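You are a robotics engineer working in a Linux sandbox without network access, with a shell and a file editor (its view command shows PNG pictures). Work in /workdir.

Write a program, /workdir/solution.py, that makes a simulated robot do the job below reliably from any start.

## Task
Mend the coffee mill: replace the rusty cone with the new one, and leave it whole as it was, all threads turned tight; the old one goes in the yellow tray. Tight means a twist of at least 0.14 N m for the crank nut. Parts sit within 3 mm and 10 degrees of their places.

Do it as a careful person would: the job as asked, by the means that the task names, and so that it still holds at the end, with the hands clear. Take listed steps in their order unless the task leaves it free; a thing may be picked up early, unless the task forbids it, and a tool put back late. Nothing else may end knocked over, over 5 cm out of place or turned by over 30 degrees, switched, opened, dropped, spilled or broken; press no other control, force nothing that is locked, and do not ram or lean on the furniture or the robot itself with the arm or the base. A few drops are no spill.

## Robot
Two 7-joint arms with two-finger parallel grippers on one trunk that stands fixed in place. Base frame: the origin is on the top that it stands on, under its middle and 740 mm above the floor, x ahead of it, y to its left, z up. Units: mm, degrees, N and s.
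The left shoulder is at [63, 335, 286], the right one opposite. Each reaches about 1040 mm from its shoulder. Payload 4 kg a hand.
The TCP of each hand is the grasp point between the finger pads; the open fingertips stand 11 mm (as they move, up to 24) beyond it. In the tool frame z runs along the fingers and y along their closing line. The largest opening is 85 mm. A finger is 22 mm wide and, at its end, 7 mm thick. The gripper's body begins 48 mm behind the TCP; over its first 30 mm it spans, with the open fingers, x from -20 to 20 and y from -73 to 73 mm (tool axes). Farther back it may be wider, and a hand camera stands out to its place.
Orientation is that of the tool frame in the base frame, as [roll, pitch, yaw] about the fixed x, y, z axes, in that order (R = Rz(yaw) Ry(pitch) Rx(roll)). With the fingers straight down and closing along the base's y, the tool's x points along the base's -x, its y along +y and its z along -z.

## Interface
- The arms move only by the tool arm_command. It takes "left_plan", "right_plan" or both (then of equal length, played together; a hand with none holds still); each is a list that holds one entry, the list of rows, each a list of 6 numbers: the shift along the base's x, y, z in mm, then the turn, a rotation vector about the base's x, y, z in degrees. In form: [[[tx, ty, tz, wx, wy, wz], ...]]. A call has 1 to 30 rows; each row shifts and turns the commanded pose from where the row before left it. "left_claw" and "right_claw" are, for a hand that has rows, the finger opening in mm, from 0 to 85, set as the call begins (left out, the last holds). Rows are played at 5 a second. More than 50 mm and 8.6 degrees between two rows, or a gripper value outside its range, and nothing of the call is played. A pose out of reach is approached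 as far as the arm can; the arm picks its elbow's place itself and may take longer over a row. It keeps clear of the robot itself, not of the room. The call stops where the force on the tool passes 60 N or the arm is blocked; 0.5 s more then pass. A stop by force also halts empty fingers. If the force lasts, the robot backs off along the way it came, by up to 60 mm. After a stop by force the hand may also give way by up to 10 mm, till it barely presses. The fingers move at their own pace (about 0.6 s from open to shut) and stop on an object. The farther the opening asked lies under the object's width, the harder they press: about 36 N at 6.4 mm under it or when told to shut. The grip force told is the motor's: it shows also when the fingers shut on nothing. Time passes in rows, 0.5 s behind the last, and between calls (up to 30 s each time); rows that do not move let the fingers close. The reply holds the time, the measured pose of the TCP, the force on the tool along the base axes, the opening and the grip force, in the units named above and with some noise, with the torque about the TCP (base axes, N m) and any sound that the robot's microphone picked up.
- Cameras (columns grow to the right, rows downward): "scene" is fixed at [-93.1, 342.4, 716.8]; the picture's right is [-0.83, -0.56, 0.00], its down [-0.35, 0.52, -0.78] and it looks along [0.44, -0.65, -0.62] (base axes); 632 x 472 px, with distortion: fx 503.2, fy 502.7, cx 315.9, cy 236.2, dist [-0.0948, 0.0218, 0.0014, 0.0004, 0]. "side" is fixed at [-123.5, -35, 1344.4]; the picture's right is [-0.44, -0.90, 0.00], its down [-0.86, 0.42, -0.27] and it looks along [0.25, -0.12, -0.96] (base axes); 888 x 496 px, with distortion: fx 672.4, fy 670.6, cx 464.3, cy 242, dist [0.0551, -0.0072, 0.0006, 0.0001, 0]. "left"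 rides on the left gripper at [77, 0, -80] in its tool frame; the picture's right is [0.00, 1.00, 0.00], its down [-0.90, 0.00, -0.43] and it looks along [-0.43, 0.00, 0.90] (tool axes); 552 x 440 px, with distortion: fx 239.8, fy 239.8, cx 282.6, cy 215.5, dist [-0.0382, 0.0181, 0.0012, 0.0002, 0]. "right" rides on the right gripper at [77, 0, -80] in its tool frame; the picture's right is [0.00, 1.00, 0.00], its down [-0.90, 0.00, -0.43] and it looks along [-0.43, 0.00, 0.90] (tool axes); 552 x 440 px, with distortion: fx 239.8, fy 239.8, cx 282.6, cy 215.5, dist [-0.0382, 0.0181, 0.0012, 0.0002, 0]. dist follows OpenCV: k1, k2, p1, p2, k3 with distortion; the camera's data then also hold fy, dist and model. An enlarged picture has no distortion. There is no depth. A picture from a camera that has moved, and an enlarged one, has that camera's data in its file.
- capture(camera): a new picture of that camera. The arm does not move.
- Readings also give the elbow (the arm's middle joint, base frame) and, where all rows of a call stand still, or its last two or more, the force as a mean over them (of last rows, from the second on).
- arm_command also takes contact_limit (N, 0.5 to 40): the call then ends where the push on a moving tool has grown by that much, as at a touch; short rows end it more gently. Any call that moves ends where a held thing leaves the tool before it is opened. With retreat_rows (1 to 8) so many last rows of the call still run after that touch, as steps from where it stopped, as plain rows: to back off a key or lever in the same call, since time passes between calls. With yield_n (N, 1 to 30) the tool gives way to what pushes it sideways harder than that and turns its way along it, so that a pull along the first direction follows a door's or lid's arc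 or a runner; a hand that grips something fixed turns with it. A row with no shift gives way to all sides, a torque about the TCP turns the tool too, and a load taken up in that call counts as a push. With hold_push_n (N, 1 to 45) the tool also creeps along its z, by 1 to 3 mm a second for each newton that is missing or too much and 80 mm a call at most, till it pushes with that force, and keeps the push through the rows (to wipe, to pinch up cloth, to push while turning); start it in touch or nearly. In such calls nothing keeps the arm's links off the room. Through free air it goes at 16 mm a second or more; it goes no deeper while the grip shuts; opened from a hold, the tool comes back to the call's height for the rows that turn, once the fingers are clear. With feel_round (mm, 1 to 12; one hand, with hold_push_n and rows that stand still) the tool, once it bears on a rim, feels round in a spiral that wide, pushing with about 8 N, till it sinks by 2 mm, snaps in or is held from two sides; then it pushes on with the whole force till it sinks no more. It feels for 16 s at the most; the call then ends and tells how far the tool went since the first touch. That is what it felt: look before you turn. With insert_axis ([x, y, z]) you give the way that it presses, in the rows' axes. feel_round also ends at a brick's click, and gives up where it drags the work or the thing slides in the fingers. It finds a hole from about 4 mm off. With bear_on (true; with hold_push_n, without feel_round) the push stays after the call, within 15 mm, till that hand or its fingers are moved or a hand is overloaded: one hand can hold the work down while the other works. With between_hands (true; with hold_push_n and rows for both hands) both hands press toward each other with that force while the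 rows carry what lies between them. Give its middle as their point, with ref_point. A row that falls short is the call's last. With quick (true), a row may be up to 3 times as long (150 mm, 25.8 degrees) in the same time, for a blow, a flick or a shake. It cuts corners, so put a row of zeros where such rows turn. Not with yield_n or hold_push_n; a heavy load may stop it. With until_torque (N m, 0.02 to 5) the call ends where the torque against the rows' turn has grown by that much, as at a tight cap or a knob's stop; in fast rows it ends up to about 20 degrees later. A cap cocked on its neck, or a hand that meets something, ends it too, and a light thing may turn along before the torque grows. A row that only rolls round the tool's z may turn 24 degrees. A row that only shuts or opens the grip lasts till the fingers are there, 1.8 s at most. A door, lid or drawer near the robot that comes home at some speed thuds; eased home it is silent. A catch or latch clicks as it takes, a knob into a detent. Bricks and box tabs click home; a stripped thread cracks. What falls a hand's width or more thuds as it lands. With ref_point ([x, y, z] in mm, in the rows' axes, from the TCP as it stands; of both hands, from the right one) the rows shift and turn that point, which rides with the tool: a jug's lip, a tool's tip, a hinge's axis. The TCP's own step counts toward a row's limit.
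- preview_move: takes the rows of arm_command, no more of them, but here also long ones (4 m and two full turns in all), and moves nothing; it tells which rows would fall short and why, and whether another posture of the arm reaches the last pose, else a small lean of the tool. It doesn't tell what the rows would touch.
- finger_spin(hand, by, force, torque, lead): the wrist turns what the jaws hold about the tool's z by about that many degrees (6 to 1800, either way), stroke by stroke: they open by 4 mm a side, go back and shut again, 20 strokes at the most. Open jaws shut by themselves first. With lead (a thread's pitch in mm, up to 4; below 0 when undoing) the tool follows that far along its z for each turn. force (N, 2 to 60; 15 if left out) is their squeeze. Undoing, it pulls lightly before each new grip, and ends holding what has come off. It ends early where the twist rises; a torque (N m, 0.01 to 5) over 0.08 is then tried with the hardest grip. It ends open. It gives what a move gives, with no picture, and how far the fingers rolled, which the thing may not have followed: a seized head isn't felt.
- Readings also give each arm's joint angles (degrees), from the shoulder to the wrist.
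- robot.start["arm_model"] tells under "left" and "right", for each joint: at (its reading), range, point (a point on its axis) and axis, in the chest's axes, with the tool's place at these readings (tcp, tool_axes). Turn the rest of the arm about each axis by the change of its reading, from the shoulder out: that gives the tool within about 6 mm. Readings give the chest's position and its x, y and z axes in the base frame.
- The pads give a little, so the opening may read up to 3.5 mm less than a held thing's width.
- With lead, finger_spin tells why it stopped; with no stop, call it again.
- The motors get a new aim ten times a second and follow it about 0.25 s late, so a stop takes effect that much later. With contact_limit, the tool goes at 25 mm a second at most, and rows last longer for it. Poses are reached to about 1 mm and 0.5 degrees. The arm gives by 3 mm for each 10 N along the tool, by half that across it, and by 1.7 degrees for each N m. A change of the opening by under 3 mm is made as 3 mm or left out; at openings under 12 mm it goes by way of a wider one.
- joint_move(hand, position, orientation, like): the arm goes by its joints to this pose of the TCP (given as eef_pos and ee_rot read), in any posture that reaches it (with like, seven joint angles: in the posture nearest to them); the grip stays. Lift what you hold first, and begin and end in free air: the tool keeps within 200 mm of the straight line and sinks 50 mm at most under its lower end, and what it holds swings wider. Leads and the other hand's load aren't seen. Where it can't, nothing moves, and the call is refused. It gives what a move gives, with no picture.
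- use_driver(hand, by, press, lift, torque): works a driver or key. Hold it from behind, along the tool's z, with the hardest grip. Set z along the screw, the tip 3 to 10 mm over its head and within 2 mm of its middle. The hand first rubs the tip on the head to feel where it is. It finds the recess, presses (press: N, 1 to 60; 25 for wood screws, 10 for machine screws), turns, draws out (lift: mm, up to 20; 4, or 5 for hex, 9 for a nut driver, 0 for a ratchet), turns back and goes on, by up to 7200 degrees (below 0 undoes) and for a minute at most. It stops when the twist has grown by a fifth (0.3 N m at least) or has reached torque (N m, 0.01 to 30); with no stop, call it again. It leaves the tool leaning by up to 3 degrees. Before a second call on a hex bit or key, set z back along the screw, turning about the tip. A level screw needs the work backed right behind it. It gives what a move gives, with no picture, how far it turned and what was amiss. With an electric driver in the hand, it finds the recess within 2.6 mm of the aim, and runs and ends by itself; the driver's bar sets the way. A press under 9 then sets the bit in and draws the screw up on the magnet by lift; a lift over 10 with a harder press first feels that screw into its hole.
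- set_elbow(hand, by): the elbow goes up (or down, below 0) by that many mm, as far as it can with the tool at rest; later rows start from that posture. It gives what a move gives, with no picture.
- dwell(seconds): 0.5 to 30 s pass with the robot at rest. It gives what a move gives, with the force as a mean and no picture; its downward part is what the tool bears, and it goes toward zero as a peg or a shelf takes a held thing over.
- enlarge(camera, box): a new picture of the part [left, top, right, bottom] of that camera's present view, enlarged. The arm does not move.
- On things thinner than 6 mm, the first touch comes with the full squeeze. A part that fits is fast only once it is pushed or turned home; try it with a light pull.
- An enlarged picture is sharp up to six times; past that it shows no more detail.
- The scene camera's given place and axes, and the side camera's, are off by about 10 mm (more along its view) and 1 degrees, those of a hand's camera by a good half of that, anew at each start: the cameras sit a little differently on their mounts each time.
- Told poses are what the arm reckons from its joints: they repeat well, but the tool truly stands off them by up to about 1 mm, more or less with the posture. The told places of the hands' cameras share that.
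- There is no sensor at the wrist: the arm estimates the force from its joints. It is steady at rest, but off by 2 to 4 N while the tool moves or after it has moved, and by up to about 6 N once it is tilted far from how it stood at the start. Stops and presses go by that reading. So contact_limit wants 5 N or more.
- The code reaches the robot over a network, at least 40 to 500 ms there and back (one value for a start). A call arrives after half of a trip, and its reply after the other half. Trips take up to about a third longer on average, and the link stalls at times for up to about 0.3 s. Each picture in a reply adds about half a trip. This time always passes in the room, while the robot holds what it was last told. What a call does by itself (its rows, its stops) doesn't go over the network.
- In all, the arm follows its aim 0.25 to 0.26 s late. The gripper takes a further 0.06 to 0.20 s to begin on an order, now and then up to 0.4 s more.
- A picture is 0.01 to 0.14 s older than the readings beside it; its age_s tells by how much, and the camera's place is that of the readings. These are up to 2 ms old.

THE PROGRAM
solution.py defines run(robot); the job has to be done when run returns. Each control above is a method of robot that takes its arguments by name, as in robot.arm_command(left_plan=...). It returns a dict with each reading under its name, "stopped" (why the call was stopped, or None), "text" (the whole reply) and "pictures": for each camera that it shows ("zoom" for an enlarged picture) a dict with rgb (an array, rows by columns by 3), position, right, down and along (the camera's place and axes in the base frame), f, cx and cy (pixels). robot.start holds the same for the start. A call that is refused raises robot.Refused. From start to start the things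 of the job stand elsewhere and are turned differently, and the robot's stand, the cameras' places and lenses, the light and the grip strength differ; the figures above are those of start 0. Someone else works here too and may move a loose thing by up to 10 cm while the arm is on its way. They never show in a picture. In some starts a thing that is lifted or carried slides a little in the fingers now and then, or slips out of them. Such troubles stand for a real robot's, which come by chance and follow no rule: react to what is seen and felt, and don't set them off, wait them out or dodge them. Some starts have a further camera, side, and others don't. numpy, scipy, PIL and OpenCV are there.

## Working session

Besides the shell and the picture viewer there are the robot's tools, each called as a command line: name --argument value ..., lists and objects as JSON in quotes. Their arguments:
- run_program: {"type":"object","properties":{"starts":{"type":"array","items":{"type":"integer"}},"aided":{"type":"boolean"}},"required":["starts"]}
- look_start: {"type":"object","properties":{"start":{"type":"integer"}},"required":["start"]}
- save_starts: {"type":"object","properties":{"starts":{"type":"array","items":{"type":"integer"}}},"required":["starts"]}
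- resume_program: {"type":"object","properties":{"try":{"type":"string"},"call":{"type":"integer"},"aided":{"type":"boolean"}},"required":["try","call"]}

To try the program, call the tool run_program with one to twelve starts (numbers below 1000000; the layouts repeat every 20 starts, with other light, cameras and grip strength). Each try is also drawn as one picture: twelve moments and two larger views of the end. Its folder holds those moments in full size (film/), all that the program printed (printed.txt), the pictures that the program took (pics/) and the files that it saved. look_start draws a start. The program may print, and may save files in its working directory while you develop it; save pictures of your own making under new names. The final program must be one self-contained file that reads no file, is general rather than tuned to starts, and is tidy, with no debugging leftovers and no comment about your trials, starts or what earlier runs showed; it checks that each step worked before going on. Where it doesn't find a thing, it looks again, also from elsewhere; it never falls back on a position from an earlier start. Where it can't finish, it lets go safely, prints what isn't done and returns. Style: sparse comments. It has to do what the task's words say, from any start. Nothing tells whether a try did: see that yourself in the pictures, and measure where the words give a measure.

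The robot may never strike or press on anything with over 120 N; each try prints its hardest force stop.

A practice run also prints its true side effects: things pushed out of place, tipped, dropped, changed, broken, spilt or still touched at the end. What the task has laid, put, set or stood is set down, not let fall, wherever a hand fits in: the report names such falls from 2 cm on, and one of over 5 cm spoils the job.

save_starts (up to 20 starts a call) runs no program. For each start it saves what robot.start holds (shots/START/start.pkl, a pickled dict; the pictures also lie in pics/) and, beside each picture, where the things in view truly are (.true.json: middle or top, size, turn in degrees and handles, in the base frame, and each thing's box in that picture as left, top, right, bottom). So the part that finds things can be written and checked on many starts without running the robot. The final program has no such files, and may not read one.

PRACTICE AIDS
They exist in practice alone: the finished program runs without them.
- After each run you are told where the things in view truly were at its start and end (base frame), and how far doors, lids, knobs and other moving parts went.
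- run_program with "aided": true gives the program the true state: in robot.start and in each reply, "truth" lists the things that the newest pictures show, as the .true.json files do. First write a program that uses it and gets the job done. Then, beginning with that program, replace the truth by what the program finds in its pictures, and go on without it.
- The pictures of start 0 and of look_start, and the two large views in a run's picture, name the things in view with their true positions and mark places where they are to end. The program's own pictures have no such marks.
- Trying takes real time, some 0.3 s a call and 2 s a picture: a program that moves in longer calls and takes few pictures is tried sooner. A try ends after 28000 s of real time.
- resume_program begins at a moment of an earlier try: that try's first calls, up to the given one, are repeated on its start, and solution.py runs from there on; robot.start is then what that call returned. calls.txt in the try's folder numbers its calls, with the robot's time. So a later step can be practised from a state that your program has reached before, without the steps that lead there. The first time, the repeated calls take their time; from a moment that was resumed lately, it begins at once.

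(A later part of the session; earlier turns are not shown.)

```bash
cd /workdir; cat src/a_geom.py src/b_models.py
```

```text
"""Mend the coffee mill: take it apart, swap the cone, and build it up again.

Things are found by fitting edge models of them to the hand cameras' pictures.
A pose is a 4 x 4 matrix. The tool's yaw is the way that its camera side points.
"""
from collections import namedtuple
from contextlib import suppress
from functools import lru_cache
from itertools import product

import cv2
import numpy as np
from scipy import ndimage
from scipy.spatial import ConvexHull, cKDTree
from scipy.spatial.transform import Rotation

X, Y, Z = np.eye(3)


# ---------------------------------------------------------------- geometry

def wrap(angle, period=360.0):
    return (angle + period / 2) % period - period / 2


def unit(v):
    return v / np.maximum(np.linalg.norm(v, axis=-1, keepdims=True), 1e-9)


def turn(vector):
    return Rotation.from_rotvec(vector, degrees=True).as_matrix()


def rotvec(R):
    return Rotation.from_matrix(R[:3, :3]).as_rotvec(degrees=True)


def frame(position=(0, 0, 0), R=np.eye(3)):
    T = np.eye(4)
    T[:3, :3], T[:3, 3] = R, position
    return T


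def inverse(T):
    return frame(-T[:3, :3].T @ T[:3, 3], T[:3, :3].T)


def apply(T, points):
    return np.asarray(points, float) @ T[:3, :3].T + T[:3, 3]


def swept(poses, points):
    """The points at each of many poses."""
    return points @ poses[:, :3, :3].transpose(0, 2, 1) + poses[:, None, :3, 3]


def shifted(T, by):
    return frame(T[:3, 3] + by, T[:3, :3])


def standing(x=0.0, y=0.0, z=0.0, yaw=0.0):
    return frame((x, y, z), turn(Z * yaw))


def tool(position, yaw, tilt=0.0):
    """Fingers down, the camera towards `yaw`; a positive tilt points the fingers to the camera's side."""
    return frame(position, turn(Z * yaw) @ np.diag([1.0, -1.0, -1.0]) @ turn(Y * tilt))


def backed(T, by):
    return T @ frame((0, 0, -by))


def raised(T, z):
    return shifted(T, Z * max(z - T[2, 3], 0))


def grid(*axes):
    return np.stack(np.meshgrid(*axes, indexing="ij"), -1).reshape(-1, len(axes)).astype(float)


def span(reach, step):
    return np.arange(-np.ceil(reach / step), np.ceil(reach / step) + 0.5) * step


def bearing(v):
    return float(np.degrees(np.arctan2(v[1], v[0])))


def heading(angle):
    return turn(Z * angle)[:, 0]


def sphere(n):
    z, a = np.linspace(1, -1, n), np.arange(n) * 2.39996
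    return np.c_[np.sqrt(1 - z * z) * np.cos(a), np.sqrt(1 - z * z) * np.sin(a), z]


COMPASS = cKDTree(sphere(900))


def between(a, b):
    """The least turn from direction a to direction b, as a rotation vector."""
    axis = np.cross(a, b)
    return unit(axis) * np.degrees(np.arctan2(np.linalg.norm(axis), np.dot(a, b)))


def lean(T):
    return float(np.degrees(np.arccos(np.clip(T[2, 2], -1, 1))))


def apart(A, B):
    return float(np.linalg.norm(A[:3, 3] - B[:3, 3]))


def askew(A, B):
    return float(np.linalg.norm(rotvec(A @ inverse(B))))


def ring(radius, z, x=0.0, y=0.0, n=32):
    a = np.arange(n) * 2 * np.pi / n
    return np.c_[x + radius * np.cos(a), y + radius * np.sin(a), np.full(n, float(z))]


def square(half_x, half_y, z, x=0.0, y=0.0):
    return np.array([[x + i * half_x, y + j * half_y, z] for i, j in ((1, 1), (-1, 1), (-1, -1), (1, -1))], float)


def block(half_x, half_y, z0, z1, x=0.0, y=0.0):
    return np.vstack([square(half_x, half_y, z0, x, y), square(half_x, half_y, z1, x, y)])


def lathe(profile, x=0.0, y=0.0, n=32):
    return np.vstack([ring(r, z, x, y, n) for r, z in profile])


class Shape:
    """Convex solids (smooth ones show only their outline) and closed marks on upper or lower faces."""

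    def __init__(self, solids=(), smooth=(), marks=(), under=(), blind=()):
        self.pieces = solids, smooth, marks, under, blind
        corners, edges, self.planes, self.boxes = [], [], [], []
        count = 0
        for points, kind in [(p, 2) for p in solids] + [(p, 1) for p in smooth] + [(p, 0) for p in blind]:
            hull = ConvexHull(points)
            self.planes.append(np.unique(hull.equations.round(4), axis=0))
            self.boxes.append((hull.min_bound, hull.max_bound))
            for i, (simplex, others) in enumerate(zip(hull.simplices, hull.neighbors)):
                for k, j in enumerate(others):
                    m, n = hull.equations[i, :3], hull.equations[j, :3]
                    if kind and j > i and m @ n < 0.99999:
                        edges.append([*(np.delete(simplex, k) + count), *m, *n, kind == 2 and m @ n < 0.8])
            corners.append(points)
            count += len(points)
        self.bulk = np.vstack(corners) if corners else np.zeros((0, 3))
        for points, normal in [(p, Z) for p in marks] + [(p, -Z) for p in under]:
            n = len(points)
            edges += [[count + i, count + (i + 1) % n, *normal, *normal, True] for i in range(n)]
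            corners.append(points)
            count += n
        edges = np.array(edges, float).reshape(-1, 9)
        self.corners = np.vstack(corners)
        self.ends = edges[:, :2].astype(int)
        self.normals = edges[:, 2:5], edges[:, 5:8]
        self.sharp = edges[:, 8] > 0
        low, high = self.corners.min(0), self.corners.max(0)
        self.middle, self.radius = (low + high) / 2, np.linalg.norm(high - low) / 2

    def outline(self, eye, step):
        """Points, about `step` mm apart, of the edges that face the eye, with the edges' directions."""
        a, b = self.corners[self.ends[:, 0]], self.corners[self.ends[:, 1]]
        one, two = (((eye - a) * n).sum(1) > 0 for n in self.normals)
        shown = np.flatnonzero((one != two) | (self.sharp & one & two))
        length = np.linalg.norm(b[shown] - a[shown], axis=1)
        end = np.cumsum(length)
        at = np.arange(step / 2, end[-1] if len(end) else 0, step)
        i = np.searchsorted(end, at)
        edge, part = shown[i], 1 - (end[i] - at) / length[i]
        along = b[edge] - a[edge]
        return a[edge] + part[:, None] * along, unit(along), edge, part

    def first_hit(self, eye, rays, margin=0.0):
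        """The multiple of each ray at which it meets the shape."""
        first = np.full(len(rays), np.inf)
        for planes in self.planes:
            slope = rays @ planes[:, :3].T
            t = (margin - planes[:, :3] @ eye - planes[:, 3]) / np.where(np.abs(slope) < 1e-9, 1e-9, slope)
            enter = np.where(slope < 0, t, 0).max(1, initial=0)
            first = np.minimum(first, np.where(enter < np.where(slope >= 0, t, np.inf).min(1), enter, np.inf))
        return first

    def hides(self, points, eye, margin=-0.2):
        return self.first_hit(eye, points - eye, margin) < 1

    def gap(self, points, most):
        """About how far each point lies outside the shape, up to `most`."""
        gap = np.full(len(points), float(most))
        for planes, (low, high) in zip(self.planes, self.boxes):
            near = np.flatnonzero(((points > low - most) & (points < high + most)).all(1))
            gap[near] = np.minimum(gap[near], (points[near] @ planes[:, :3].T + planes[:, 3]).max(1))
        return gap


def clearance(points, known, most):
    """How far each point lies outside all the known (shape, pose) pairs, up to `most`."""
    flat = points.reshape(-1, 3)
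    gap = np.full(len(flat), float(most))
    for shape, T in known:
        away = flat - apply(T, shape.middle)
        close = np.flatnonzero(np.einsum("ij,ij->i", away, away) < (shape.radius + most) ** 2)
        gap[close] = np.minimum(gap[close], shape.gap(apply(inverse(T), flat[close]), most))
    return gap.reshape(points.shape[:-1])


def pieces(shape, T=np.eye(4)):
    solids, smooth, _, _, blind = shape.pieces
    return [apply(T, points) for points in [*solids, *smooth, *blind]]


def speckle(solids, step):
    """Points about `step` mm apart that stand for these convex solids."""
    points = []
    for corners in solids:
        for a, b, c in corners[ConvexHull(corners).simplices]:
            n = int(max(np.linalg.norm(b - a), np.linalg.norm(c - a), np.linalg.norm(c - b)) / step) + 1
            parts = grid(np.arange(n + 1), np.arange(n + 1)) / n
            points.append(a + parts[parts.sum(1) < 1.001] @ [b - a, c - a])
    points = np.vstack(points)
    points = points[np.argsort(-np.linalg.norm(points - points.mean(0), axis=1))]
    return points[np.unique((points / step).round(), axis=0, return_index=True)[1]]


def joined(*items):
    """One shape from upright (shape, pose) pairs."""
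    return Shape(*([apply(T, piece) for shape, T in items for piece in shape.pieces[kind]] for kind in range(5)))


# ---------------------------------------------------------------- the things, in mm

def lobed(outer, inner, z, lobes):
    points = ring(1, z, n=8 * lobes)
    points[:, :2] *= (inner + (outer - inner) * np.cos(np.arange(8 * lobes) * np.pi / 8) ** 2)[:, None]
    return points


def rounded(half_x, half_y, radius, z):
    return np.vstack([ring(radius, z, x, y, 16)[np.arange(4 * k, 4 * k + 5) % 16]
                      for k, (x, y, _) in enumerate(square(half_x - radius, half_y - radius, 0))])


SIDES = (1, -1)
RIM, SHAFT_TOP, PIN_X, KNOB_X, TRAY_FLOOR = 84.0, 125.0, 58.4, 76.3, 4.0
NUT_TIGHT, NUT_LOOSE, NUT_OPENING, PITCH, TIGHT = 114.3, 121.0, 39, 1.0, 0.14

MILL = Shape(
    [block(65, 65, 0, 6.5), block(57.3, 57.3, 43, 50.5)]
    + [block(7.6, 8.7, 76.5, RIM, k * 58.7) for k in SIDES]
    + [lathe([(3, RIM), (3, 93.3), (2.3, 94.5)], k * PIN_X, n=16) for k in SIDES],
    marks=[ring(51.4, RIM, n=64), ring(47.4, RIM, n=64)],
    blind=[block(52, 52, 6.5, 43)]
    + [np.array([heading(a + b) * r + Z * z for b in (0, 22.5) for r, z in ((19.2, 50), (22, 50), (48.4, 83.5), (51, 83.5))])
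       for a in np.arange(16) * 22.5])
SHAFT = Shape([lathe([(4, 50), (4, 102.2)], n=16), block(2.95, 2.95, 102.2, 112.7),
               lathe([(3, 112.7), (3, 123.5), (2, SHAFT_TOP)], n=16)])
CONE = Shape(
    [lathe([(8.9, 14.5), (8.9, 33)])],
    smooth=[np.vstack([lobed(r, 0.87 * r, z, 9) for r, z in ((18, 0), (17.5, 3.5), (15.2, 9), (11.5, 13.2), (9, 14.5))])],
    marks=[ring(4.55, 33), lobed(18, 15.7, 1.4, 9)], under=[ring(4.55, 0), lobed(18, 15.7, 0, 9)])
BAR = Shape(
    [block(67, 9, 0, 6.2), lathe([(8.9, 6.2), (8.9, 17.8)])] + [block(18.4, 6.9, 6.2, 11.6, k * 29.4) for k in SIDES],
    marks=[ring(4.75, 17.8)] + [ring(3.6, 6.2, k * PIN_X) for k in SIDES],
    under=[ring(4.75, 0)] + [ring(3.6, 0, k * PIN_X) for k in SIDES])
CRANK = Shape(
    [block(9, 9, 0, 12), block(38.2, 5.9, 4, 10, 46.5)],
    smooth=[lathe([(5.5, 19), (11.6, 27), (12.4, 31), (12.2, 35), (11, 38), (7, 39.8)], KNOB_X, n=24),
            lathe([(4.8, 10), (4.8, 19)], KNOB_X, n=16)],
    marks=[square(4.1, 4.1, 12)], under=[square(4.1, 4.1, 0)])
NUT = Shape(
    [lathe([(13, 4.8), (13, 15.8)])],
    smooth=[lathe([(8.9, 15.8), (7.4, 18), (5.2, 19.8), (2, 20.9)], n=24), lathe([(7, 0), (7, 4.8)], n=24)],
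    marks=[ring(9, 15.9)], under=[ring(3.2, 0)])
TRAY = Shape([np.vstack([rounded(49.8, 42.4, 8, z) for z in (0, 22)])], marks=[rounded(47.3, 39.9, 6, 22)])
TRAY_WALLS = Shape(blind=[block(48, 41, 0, 2)] + [block(1.3, 42, 0, 22, k * 48.5) for k in SIDES]
                   + [block(49, 1.3, 0, 22, 0, k * 41.1) for k in SIDES])


# Boxes that the pads can take: middle, half sizes, closing axis, and how poor a hold it is. The first is the plain one.
PINCHES = {
    CONE: [((0, 0, 27), (0, 8.75, 6), 1, 0), ((0, 0, 1.5), (0, 17.2, 1.5), 1, 14)],
    NUT: [((0, 0, 10.5), (0, 13.25, 5), 1, 0)],
    BAR: [((0, 0, 8.6), (0, 9, 8.6), 1, 0), ((0, 0, 14.7), (8.9, 0, 3.1), 0, 3), ((0, 0, 8.9), (7, 7, 8.9), 2, 3)]
    + [((k * 40, 0, 3.1), (10, 9, 3.1), 1, 6) for k in SIDES] + [((k * 28, 0, 5.8), (10, 6.9, 5.8), 2, 4) for k in SIDES],
    CRANK: [((0, 0, 9), (9, 9, 3), 1, 0), ((0, 0, 5), (9, 9, 5), 1, 3), ((0, 0, 6), (8, 8, 6), 2, 3),
            ((38, 0, 7), (10, 5.9, 3), 1, 5), ((KNOB_X, 0, 32), (12.4, 0, 3), 0, 4), ((KNOB_X, 0, 32), (0, 12.4, 3), 1, 10)]}


class Thing:
    """A loose thing. `colour` bounds the layers of a View at the points `tinted`, against the table's."""

    def __init__(self, name, shape, period, tinted, colour, body=None):
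        self.name, self.shape, self.body, self.period = name, shape, body or shape, period
        self.round = period < 180
        self.tinted, self.colour = tinted, np.array(colour, float).T
        self.pose, self.views, self.lost = None, [], False

    def alike(self, A, B, shift=10, angle=25):
        """Whether two poses are nearly the same, for all that the thing's shape can tell."""
        spin = 0 if self.round else wrap(bearing((inverse(A) @ B)[:, 0]), self.period)
        return (np.linalg.norm(apply(A, self.shape.middle) - apply(B, self.shape.middle)) < shift
                and lean(inverse(A) @ B) < angle and abs(spin) < angle)


def toppling(hull, weight):
    """For each direction of the compass that may point down, the one that does once the thing has come to rest."""
    solid, share = ConvexHull(hull), np.linspace(0, 1, 30)[:, None, None, None]
    faces = solid.equations[:, :3]
    edges = unit(faces[:, None] * (1 - share) + faces[solid.neighbors] * share).reshape(-1, 3)
    downs = np.vstack([COMPASS.data, edges[np.unique((edges * 40).round(), axis=0, return_index=True)[1]]])
    height = ((hull - weight) @ downs.T).max(0)
    lowest = np.array([near[height[near].argmin()] for near in cKDTree(downs).query_ball_point(downs, 0.14)])
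    for _ in range(6):
        lowest = lowest[lowest]
    return downs[lowest[:COMPASS.n]]


class Part(Thing):
    """A part of the mill. `home` is its proper pose on the mill, `seat` its present one, `weight` its centre of mass."""

    def __init__(self, name, shape, period, tinted, colour, home, weight):
        super().__init__(name, shape, period, tinted, colour)
        self.home = self.seat = home
        self.points = speckle(pieces(shape), 7)
        self.hull, self.weight = shape.bulk[ConvexHull(shape.bulk).vertices], np.array(weight, float)
        self.ends = toppling(self.hull, self.weight)
        self.rest = self.lying(self.ends[-1])
        self.rests = [self.lying(down) for down in self.ends[::9]] + [self.rest] * 30
        self.misses, self.tried = 0, []

    def lying(self, down):
        """The pose on the table in which that direction of the part points down."""
        R = turn(between(down, -Z)) if down[2] < 0.999 else turn(180 * X)
        return frame(-Z * (self.hull @ R[2]).min(), R)


def yaws(thing, step):
    return np.linspace(0, thing.period, int(np.ceil(thing.period / step)), endpoint=False) if thing.period else [0.0]


CAMERA = frame((77, 0, -80), turn(-Y * 25.5) @ turn(Z * 90))


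def fingertip(opening):
    """How far the fingers reach beyond the TCP."""
    return np.sqrt(57.15 ** 2 - (opening / 2 - 7) ** 2) - 34


def pads(opening):
    tip, face = fingertip(opening), 0.5085 * opening
    rubber = [(11.1, tip - 36.3)] + [(6.9 + 4.2 * np.cos(a), tip - 4.2 + 4.2 * np.sin(a)) for a in np.arange(4) * np.pi / 6]
    return Shape([block(11.1, 2.6, tip - 37, tip - 2.6, 0, k * (face + 4.1)) for k in SIDES],
                 smooth=[np.array([(j * x, k * (face + y), z) for x, z in rubber for j in SIDES for y in (0, 1.5)])
                         for k in SIDES],
                 blind=[block(13, 8, tip - 67, tip - 37.5, 0, k * (face + 12)) for k in SIDES])


@lru_cache(maxsize=None)
def gripper(opening):
    """The room that the fingers and the palm take up, in the tool's frame."""
    tip, face = fingertip(opening), opening / 2
    links = [(11.3, [(face, tip), (face + 7.3, tip), (face + 13.5, tip - 9), (face + 15, tip - 37), (face, tip - 37)]),
             (14, [(face + 2, tip - 38), (face + 14, tip - 33), (face + 32, tip - 52), (face + 24, tip - 64)]),
             (20, [(face + 1, tip - 40), (face + 13, tip - 38), (face + 15, tip - 48), (21, -90), (6, -84)]),
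             (15, [(face + 18, tip - 52), (face + 32, tip - 46), (63 + 0.15 * opening, -72), (45, -92)])]
    return Shape(blind=[np.array([(j * x, k * y, z) for y, z in side for j in SIDES]) for x, side in links for k in SIDES]
                 + [block(24, 20, -79, -48), lathe([(34, -56), (39, -79)], n=12)])


@lru_cache(maxsize=None)
def finger_points(opening, step):
    """Points of the fingers, which grow a little longer as they shut."""
    tip, face = fingertip(max(opening - 15, 14)), opening / 2
    outline = [(7.3, 0, 0), (7.3, 3, 0), (11.2, 0, 3.6), (11.2, 7.3, 3), (7.3, 7.3, 1.5), (11.2, 13.5, 10),
               (11.2, 15, 37), (11.2, 0, 37)]
    corners = [np.array([(j * x, k * (face + y), tip - z) for x, y, z in outline for j in SIDES]) for k in SIDES]
    return np.vstack([*corners, speckle(corners, step)])


@lru_cache(maxsize=None)
def palm_points(opening, step):
    """Points of the rest of the hand, with its camera and wrist."""
    near = pieces(gripper(opening))[2:] + [block(26, 46, -112, -68, 70)]
    return np.vstack([speckle(near, step), speckle([lathe([(49, -78), (50, -350)], n=12)], 20)])


def hand_points(opening, fine=False):
    return np.vstack([finger_points(opening, 3 if fine else 7), palm_points(opening, 7 if fine else 20)])
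```

```bash
cd /workdir; cat src/c_vision.py src/c_wfind.py
```

```text
# ---------------------------------------------------------------- fitting shapes to pictures

class View:
    """An undistorted picture, the pose of its camera, and what is known to stand in the way."""

    def __init__(self, picture, pose, screens=(), white=0.0):
        self.rgb = np.ascontiguousarray(picture["rgb"])
        self.pose, self.screens, self.white = pose, list(screens), white
        self.f, self.centre = picture["f"], np.array([picture["cx"], picture["cy"]])
        self.size = np.array(self.rgb.shape[1::-1])
        r, g, b = np.moveaxis(np.log(cv2.GaussianBlur(self.rgb.astype(np.float32), (0, 0), 0.8) + 12), 2, 0)
        self.layers = np.dstack([(r + g + b) / 3, 0.8 * (r - g), 0.6 * (g - b)])
        steps = np.linalg.norm(self.layers[:, 2:] - self.layers[:, :-2], axis=2) / 2
        self.faint = 0.008 + 3 * float(np.median(steps))
        self.fields = {}

    @property
    def eye(self):
        return self.pose[:3, 3]

    def project(self, points):
        local = (points - self.eye) @ self.pose[:3, :3]
        return local[..., :2] / np.maximum(local[..., 2:], 1.0) * self.f + self.centre

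    def covers(self, pixels, border=2):
        return ((pixels >= border) & (pixels <= self.size - 1 - border)).all(-1)

    def ray(self, pixels):
        flat = (np.asarray(pixels, float) - self.centre) / self.f
        return np.concatenate([flat, np.ones_like(flat[..., :1])], -1) @ self.pose[:3, :3].T

    def on_level(self, pixels, z):
        ray = self.ray(pixels)
        return self.eye + ray * ((z - self.eye[2]) / np.minimum(ray[..., 2:], -1e-3))

    def scale(self, point):
        """Pixels for each mm at that point."""
        return self.f / max((point - self.eye) @ self.pose[:3, 2], 20.0)

    def pick(self, image, points):
        """The image's values at these points, and zero outside it."""
        pixels = self.project(points).round().astype(int)
        inside = pixels.clip(0, self.size - 1)
        return image[inside[..., 1], inside[..., 0]] * self.covers(pixels, 0)

    def coloured(self, thing):
        return cv2.inRange(self.layers, *(thing.colour + self.white)) > 0

    def stencil(self, pieces, grow=0):
        """The pixels that these convex sets of points cover."""
        image = np.zeros(self.rgb.shape[:2], np.uint8)
        for points in pieces:
            cv2.fillConvexPoly(image, cv2.convexHull(self.project(points).clip(-2e4, 2e4).round().astype(np.int32)), 1)
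        return cv2.dilate(image, np.ones((2 * grow + 1,) * 2, np.uint8)) > 0

    def screened(self, points, screens=(), margin=0.6):
        hidden = np.zeros(len(points), bool)
        for shape, T in [*self.screens, *screens]:
            back = inverse(T)
            hidden |= shape.hides(apply(back, points), apply(back, self.eye), margin)
        return hidden

    def edges(self, shape, T, screens=(), spacing=5.0, border=3):
        """Edge points of the shape that this view should show: place, direction, pixel, normal."""
        eye, middle = apply(inverse(T), self.eye), apply(T, shape.middle)
        if not self.covers(self.project(middle), border - 1.5 * shape.radius * self.scale(middle)):
            return np.zeros((0, 3)), np.zeros((0, 2)), np.zeros((0, 2))
        step = max(spacing / self.scale(middle), 0.3)
        local, along, edge, part = shape.outline(eye, step)
        points = apply(T, local)
        pixels = self.project(points)
        keep = np.flatnonzero(self.covers(pixels, border))
        keep = keep[~shape.hides(local[keep], eye)]
        keep = keep[~self.screened(points[keep], screens)]
        run = self.project(apply(T, local[keep] + 0.1 * along[keep])) - pixels[keep]
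        return local[keep], pixels[keep], unit(run)[:, ::-1] * [1, -1]

    def field(self, blur):
        """The picture's edges as vectors at twice their angle, spread over `blur` pixels."""
        if 0 not in self.fields:
            gx, gy = (cv2.Sobel(self.layers, cv2.CV_32F, i, 1 - i) / 8 for i in (1, 0))
            doubled = np.dstack([(gx * gx - gy * gy).sum(2), 2 * (gx * gy).sum(2)])
            power = np.linalg.norm(doubled, axis=2)
            angle = np.arctan2(doubled[..., 1], doubled[..., 0]) / 2
            v, u = np.indices(power.shape, dtype=np.float32)
            ahead, behind = (cv2.remap(power, u + k * np.cos(angle), v + k * np.sin(angle), cv2.INTER_LINEAR)
                             for k in SIDES)
            crest = (power >= ahead) & (power >= behind)
            self.fields[0] = np.float16(doubled * (crest / (power + self.faint ** 2))[..., None])
        blur = 1.4 ** round(np.log(max(blur, 1.0)) / np.log(1.4))
        if blur not in self.fields:
            soft = cv2.GaussianBlur(np.float32(self.fields[0]), (0, 0), blur) * 2.5 * blur
            soft[[0, -1]], soft[:, [0, -1]] = 0, 0
            self.fields[blur] = np.float16(soft / np.maximum(np.linalg.norm(soft, axis=2, keepdims=True), 1))
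        return self.fields[blur]

    def profiles(self, pixels, normals, offsets):
        """Contrast across each edge point, at evenly spaced offsets along its normal."""
        gap = offsets[1] - offsets[0]
        reach = np.r_[offsets[0] - gap, offsets, offsets[-1] + gap]
        total = 0
        for side in (-1.5, 0, 1.5):
            start = pixels + side * normals[:, ::-1] * [1, -1]
            at = (start[:, None] + reach[:, None] * normals[:, None]).astype(np.float32)
            total = total + cv2.remap(self.layers, at, None, cv2.INTER_LINEAR, borderMode=cv2.BORDER_REPLICATE)
        return np.linalg.norm(total[:, 2:] - total[:, :-2], axis=2) / (6 * gap)

    def peaks(self, pixels, normals, reach):
        """Where edges cross each normal, and how clear (0 to 1) each is."""
        offsets = np.arange(-np.ceil(reach) - 1, np.ceil(reach) + 1.5)
        contrast = self.profiles(pixels, normals, offsets)
        before, here, after = contrast[:, :-2], contrast[:, 1:-1], contrast[:, 2:]
        fine = 0.5 * (before - after) / np.minimum(before - 2 * here + after, -1e-9)
        clear = here ** 2 / (here ** 2 + self.faint ** 2) * (0.6 + 0.4 * here / (here + 0.1))
        return offsets[1:-1] + fine.clip(-0.5, 0.5), clear * ((here >= before) & (here > after))


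def nudge(T, step, pivot):
    """T after a shift and a turn about the pivot, both in the axes of the frame `pivot`."""
    return pivot @ frame(step[:3], turn(step[3:])) @ inverse(pivot) @ T


def slopes(view, points, normals, pivot):
    """How far each edge point moves along its normal for each of nudge's six numbers."""
    R = view.pose[:3, :3]
    local = (points - view.eye) @ R
    depth = local[:, 2:]
    push = np.c_[normals, -(normals * local[:, :2]).sum(1, keepdims=True) / depth] * view.f / depth
    push = push @ R.T @ pivot[:3, :3]
    return np.c_[push, np.cross(apply(inverse(pivot), points), push) * np.pi / 180]


def attraction(at, clear, offset, width):
    """The mean place of the edges near each offset, and how much to trust it."""
    pull = clear * np.exp(-0.5 * ((at - offset[:, None]) / width) ** 2)
    total = pull.sum(1)
    return (pull * at).sum(1) / (total + 1e-9), total / (total + 0.25)


def agreement(views, shape, T, screens=(), slack=0.35):
    """The share of the shape's edges that the pictures bear out, and their length in mm."""
    hits, length = [np.zeros(0)], 0.0
    for view in views:
        local, pixels, normals = view.edges(shape, T, screens)
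        if len(local):
            scale = view.scale(apply(T, shape.middle))
            width = max(0.9, slack * scale)
            at, clear = view.peaks(pixels, normals, 2 * width)
            hits.append((clear * np.exp(-0.5 * (at / width) ** 2)).max(1))
            length = max(length, len(local) * max(5.0 / scale, 0.3))
    hits = np.concatenate(hits)
    return (float(hits.sum() / (len(hits) + 3)), length)


def scan(view, shape, T, shifts, blur, screens=()):
    """How well the shape's edges meet the picture's when T is moved by each shift; `blur` is in mm."""
    scale = view.scale(apply(T, shape.middle))
    local, _, normals = view.edges(shape, T, screens, spacing=max(2.0, blur * scale), border=-60)
    doubled = np.c_[normals[:, 0] ** 2 - normals[:, 1] ** 2, 2 * normals[:, 0] * normals[:, 1]]
    pixels = view.project(apply(T, local) + shifts[:, None]).round().clip(0, view.size - 1).astype(int)
    whole = len(shape.outline(apply(inverse(T), view.eye), max(2.0 / scale, blur))[0])
    found = view.field(blur * scale)[pixels[..., 1], pixels[..., 0]]
    return np.einsum("nmk,mk->n", found, doubled) / max(len(local), 0.4 * whole)


def adjust(sights, T, spread, reach, axes=np.eye(3), pivot=(0, 0, 0), mount_spread=(0,) * 6):
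    """Refine T, and the camera's place on its mount, from (view, shape, screens, fixed pose or None) sights."""
    spread = np.maximum(np.r_[spread, mount_spread].astype(float), 1e-4)
    moved, mount = np.zeros(12), np.eye(4)
    for stage_reach in (reach, min(reach / 2.5, 1.5), 0.5):
        found = []
        for view, shape, screens, fixed in sights:
            pose = T if fixed is None else fixed
            local, pixels, normals = view.edges(shape, pose, screens)
            if len(local):
                wide = np.clip(stage_reach * view.scale(apply(pose, shape.middle)), 2.0, 45.0)
                found.append((view, fixed, local, pixels, normals, wide, *view.peaks(pixels, normals, 1.6 * wide)))
        for narrow in (0.7, 0.7, 0.55, 0.45, 0.35, 0.3, 0.25, 0.25):
            about = frame(apply(T, pivot), axes[:3, :3])
            stiffness, force = np.diag(spread ** -2), -moved * spread ** -2
            for view, fixed, local, pixels, normals, wide, at, clear in found:
                points = apply(T if fixed is None else fixed, local)
                offset = ((view.project(points) - pixels) * normals).sum(1)
                width = max(wide * narrow, 0.8)
                goal, trust = attraction(at, clear, offset, width)
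                J = np.c_[slopes(view, points, normals, about) * (fixed is None),
                          -slopes(view, points, normals, view.pose)]
                weight = 0.15 * trust / width ** 2
                stiffness += (J.T * weight) @ J
                force += J.T @ (weight * (goal - offset))
            step = np.linalg.solve(stiffness, force)
            T, moved = nudge(T, step[:6], about), moved + step
            if any(mount_spread):
                change = frame(step[6:9], turn(step[9:]))
                mount = mount @ change
                for view in {sight[0] for sight in sights}:
                    view.pose = view.pose @ change
    return T, mount


def fit(views, shape, T, spread, reach=3.0, screens=(), axes=np.eye(3), pivot=(0, 0, 0)):
    """Refine T. `spread` is how far each of its six numbers is expected to be off, in `axes`."""
    return adjust([(view, shape, screens, None) for view in views], T, spread, reach, axes, pivot)[0]


def stitch(tiles, whole, zoom=2):
    """One sharp picture from enlarged parts of a view, each brought to the exposure of the whole."""
    size = tuple(zoom * np.array(whole["rgb"].shape[1::-1]))
    f, cx, cy = zoom * whole["f"], zoom * whole["cx"], zoom * whole["cy"]
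    rgb = None
    for tile in [whole, *tiles]:
        k = f / tile["f"]
        warp = np.array([[k, 0, cx - k * tile["cx"]], [0, k, cy - k * tile["cy"]]])
        laid = cv2.warpAffine(np.dstack([tile["rgb"], np.ones_like(tile["rgb"][..., 0])]).astype(np.float32), warp, size)
        if rgb is None:
            rgb = laid[..., :3]
        inside = laid[..., 3] > 0.99
        rgb[inside] = laid[inside, :3] * np.median((rgb[inside] + 1) / (laid[inside, :3] + 1))
    return {"rgb": rgb.clip(0, 255).astype(np.uint8), "f": f, "cx": cx, "cy": cy}


def colour_share(view, thing, T, screens=()):
    points = apply(T, thing.tinted)
    shown = view.covers(view.project(points)) & ~view.screened(points, screens)
    return (view.pick(view.coloured(thing), points[shown]).sum() + 0.5) / (shown.sum() + 1)


def spot(view, thing, cells, rests, blur, bare, screens=(), count=4):
    """The likeliest poses of a thing that rests, in one of the given ways, on one of the cells amid bare table."""
    mask = view.coloured(thing)
    middles = cells + Z * thing.shape.middle[2]
    away = view.pick(cv2.distanceTransform(np.uint8(~mask), cv2.DIST_L2, 3) + 1e-3, middles)
    cells, found = cells[(away > 0) & (away < 1.5 * thing.shape.radius * view.scale(middles.mean(0)))], []
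    patches = np.floor(cells[:, :2] / 70) @ [1000, 1]
    for patch in (cells[patches == number] for number in np.unique(patches)):
        for rest in rests:
            places = patch[view.pick(mask, apply(rest, thing.tinted) + patch[:, None]).mean(1) > 0.45]
            if not len(places):
                continue
            middle = places.mean(0)
            score = scan(view, thing.shape, shifted(rest, middle), places - middle, blur, screens)
            T = shifted(rest, places[score.argmax()])
            around = ring(1.3 * thing.shape.radius + 8, 0, *apply(T, thing.shape.middle)[:2])
            found.append((score.max() * (0.5 + min(view.pick(bare, around).mean(), 0.5)), T))
    best = []
    for _, T in sorted(found, key=lambda item: -item[0]):
        if len(best) < count and not any(thing.alike(T, other) for other in best):
            best.append(T)
    return best


# ---------------------------------------------------------------- finding a part that lies any way up

RANDOM = np.random.default_rng(1)


@lru_cache(maxsize=None)
def sketches(shape):
    """For each direction of the compass, points of the edges that show from there, and their directions."""
    drawn = []
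    for eye in shape.middle + 250 * COMPASS.data:
        points, along, _, _ = shape.outline(eye, shape.radius / 16)
        shown = np.flatnonzero(~shape.hides(points, eye))
        shown = shown[np.linspace(0, len(shown) - 1, 64).astype(int)]
        drawn.append([points[shown], along[shown]])
    return np.array(drawn)


class Sight:
    """A view, made ready for rating many poses of a part that lies among known things."""

    def __init__(self, view, part, known, hidden, explained):
        self.view, self.part = view, part
        self.mask = np.float16((view.coloured(part) & ~bare_table(view, hidden) & ~hidden) * (1 - 0.6 * explained))
        pixels = grid(*(np.arange(1, n, 3) for n in view.size[::-1]))[:, ::-1]
        rays = view.ray(pixels)
        depth = view.eye[2] / np.maximum(-rays[:, 2], 0.05)
        for shape, T in known:
            on = np.flatnonzero(view.pick(view.stencil([apply(T, shape.bulk)]), view.eye + 100 * rays))
            depth[on] = np.minimum(depth[on], shape.first_hit(apply(inverse(T), view.eye), rays[on] @ T[:3, :3]))
        depth = np.float32(depth).reshape(-1, len(range(1, view.size[0], 3)))
        self.depth = np.float16(cv2.resize(depth, view.size, interpolation=cv2.INTER_NEAREST) * ~hidden)

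    def look_up(self, points):
        """The pixel of each point, and whether it is in plain view."""
        pixels = self.view.project(points).round().astype(int)
        u, v = np.moveaxis(pixels.clip(0, self.view.size - 1), -1, 0)
        return (v, u), self.view.covers(pixels) & ((points - self.view.eye) @ self.view.pose[:3, 2] < self.depth[v, u] + 3)

    def tint(self, poses):
        at, shown = self.look_up(swept(poses, self.part.tinted))
        return ((self.mask[at] * shown).sum(1) + 0.3) / (shown.sum(1) + 1)

    def rate(self, poses, blur):
        """How well the picture bears out each pose; `blur` is in mm."""
        view, shape = self.view, self.part.shape
        field = view.field(blur * view.scale(poses[:, :3, 3].mean(0)))
        eyes = np.einsum("nji,nj->ni", poses[:, :3, :3], view.eye - poses[:, :3, 3]) - shape.middle
        points, along = np.moveaxis(sketches(shape)[COMPASS.query(unit(eyes))[1]], 1, 0)
        world = swept(poses, points)
        du, dv = np.moveaxis(unit(view.project(swept(poses, points + along)) - view.project(world)), -1, 0)
        at, shown = self.look_up(world)
        met = (field[at] * np.stack([dv * dv - du * du, -2 * du * dv], -1)).sum(-1)
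        edges = (met * shown).sum(1) / (0.6 * shown.sum(1) + 0.4 * shown.shape[1])
        return edges * np.minimum(0.2 + self.tint(poses), 0.9)

    def guesses(self, room, centre, n=10000, rounds=15):
        """Poses that put the part on pixels of its colour: at rest on the table, or any way up before a known thing."""
        part, view, found = self.part, self.view, []
        v, u = 2 * np.indices(self.mask[::2, ::2].shape).reshape(2, -1)
        points = view.eye + view.ray(np.c_[u, v]) * self.depth[v, u, None]
        weight = self.mask[v, u] ** 2 * np.where(room.height[room.index(points)] > 15, 0.1, 1)
        weight = weight / (1 + (np.linalg.norm((points - centre)[:, :2], axis=1) / 140) ** 4) + 1e-9
        for chosen in RANDOM.choice(len(weight), (rounds, n), p=weight / weight.sum()):
            rays = view.ray(np.c_[u[chosen], v[chosen]])
            depth = self.depth[v[chosen], u[chosen]] - RANDOM.uniform(4, 45, n)
            poses = np.array(part.rests)[RANDOM.integers(len(part.rests), size=n)]
            poses[:, :3, :3] = turn(Z * RANDOM.uniform(0, 360, (n, 1))) @ poses[:, :3, :3]
            odd = RANDOM.random(n) < 0.5
            poses[odd, :3, :3] = turn(RANDOM.normal(size=(odd.sum(), 3)) * (110 if part.round else 25)) @ poses[odd, :3, :3]
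            anchors = swept(poses, part.tinted[RANDOM.integers(len(part.tinted), size=(n, 1))])[:, 0]
            depth[~odd] = ((anchors[:, 2] - view.eye[2]) / rays[:, 2])[~odd]
            poses[:, :3, 3] += view.eye + rays * depth[:, None] - anchors
            found.append(poses[self.tint(poses) > 0.35])
        return np.vstack(found)


class Hunt:
    """The sights of one part that lies somewhere in the room."""

    def __init__(self, part, room, known):
        self.part, self.room, self.known = part, room, known
        self.sights, self.seeds = [], np.zeros((0, 4, 4))

    def rate(self, poses, blur):
        """How well the sights bear out each pose, and less where the part cannot lie."""
        if len(poses) > 1500:
            return np.concatenate([self.rate(half, blur) for half in np.array_split(poses, 2)])
        points = swept(poses, self.part.points[::len(self.part.points) // 24])
        sunk = (clearance(points, self.known, 0) < -2).mean(1)
        taken = (self.room.height[self.room.index(points)] > 15).mean(1)
        chance = np.exp(-5 * sunk - 0.4 * taken) * np.where(poses[:, 2, 2] > 0.95, 1, 0.94)
        return np.mean([sight.rate(poses, blur) for sight in self.sights], 0) * chance

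    def distinct(self, poses, scores, count):
        """The best poses, leaving out those that are nearly the same as a better one."""
        poses = poses[np.argsort(-scores)[:3000]]
        marks = swept(poses, self.part.shape.middle + np.array([-12 * Z, 12 * Z, (0 if self.part.round else 30) * X]))
        left, kept = np.ones(len(poses), bool), []
        while left.any() and len(kept) < count:
            kept.append(left.argmax())
            left &= np.linalg.norm(marks - marks[kept[-1]], axis=2).max(1) > 6
        return poses[kept]

    def climb(self, seeds, spreads, n=60):
        """Improve each seed by trying poses near it, within ever smaller spreads in mm."""
        middle, extent = self.part.tinted.mean(0), np.ptp(self.part.hull, axis=0)
        for spread in spreads:
            poses = np.repeat(seeds, n, 0)
            size = spread * RANDOM.uniform(0.2, 1, (len(poses), 1)) * (np.arange(len(poses)) % n > 0)[:, None]
            steps = RANDOM.normal(size=(3, len(poses), 3)) * size
            anchors = swept(poses, middle[None])[:, 0]
            anchors += 0.6 * steps[0] + 1.5 * steps[1][:, :1] * unit(anchors - self.sights[-1].view.eye)
            poses[:, :3, :3] = poses[:, :3, :3] @ turn(steps[2] * 200 / np.sqrt(extent @ extent - extent ** 2))
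            poses[:, :3, 3] = anchors - poses[:, :3, :3] @ middle
            poses[:, 2, 3] -= swept(poses, self.part.hull)[..., 2].min(1).clip(max=0)
            scores = self.rate(poses, max(0.5 * spread, 0.5)).reshape(-1, n)
            seeds = poses.reshape(-1, n, 4, 4)[np.arange(len(seeds)), scores.argmax(1)]
        return self.distinct(seeds, scores.max(1), len(seeds))

    def add(self, sight, centre, hints):
        """Take in one more sight. Gives how well two sights bear out the likeliest pose, and that pose."""
        self.sights.append(sight)
        guesses = np.vstack([sight.guesses(self.room, centre), self.seeds, hints])
        seeds = [self.climb(self.distinct(guesses, self.rate(guesses, blur), 40), blur * np.array([2, 2, 1.5, 1.5]))[:10]
                 for blur in ((0.9, 1.6) if self.part.round else (1.4, 2.5))]
        self.seeds = self.climb(np.vstack(seeds), (2, 1.5, 1.5, 1, 1))
        views, shape = [sight.view for sight in self.sights], self.part.shape
        fits = np.array([fit(views, shape, T, (2, 2, 2, 5, 5, 5), 1.5, self.known, pivot=shape.middle)
                         for T in self.seeds[:5]])
        shares = np.array([[agreement([view], shape, T, self.known)[0] for T in fits] for view in views])
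        shares = np.sort([np.zeros(len(fits)), *shares], 0)[-2]
        scores = self.rate(fits, 0.75)
        best = np.argmax(shares + scores)
        return shares[best] + scores[best] * (len(views) > 1), fits[best]
```

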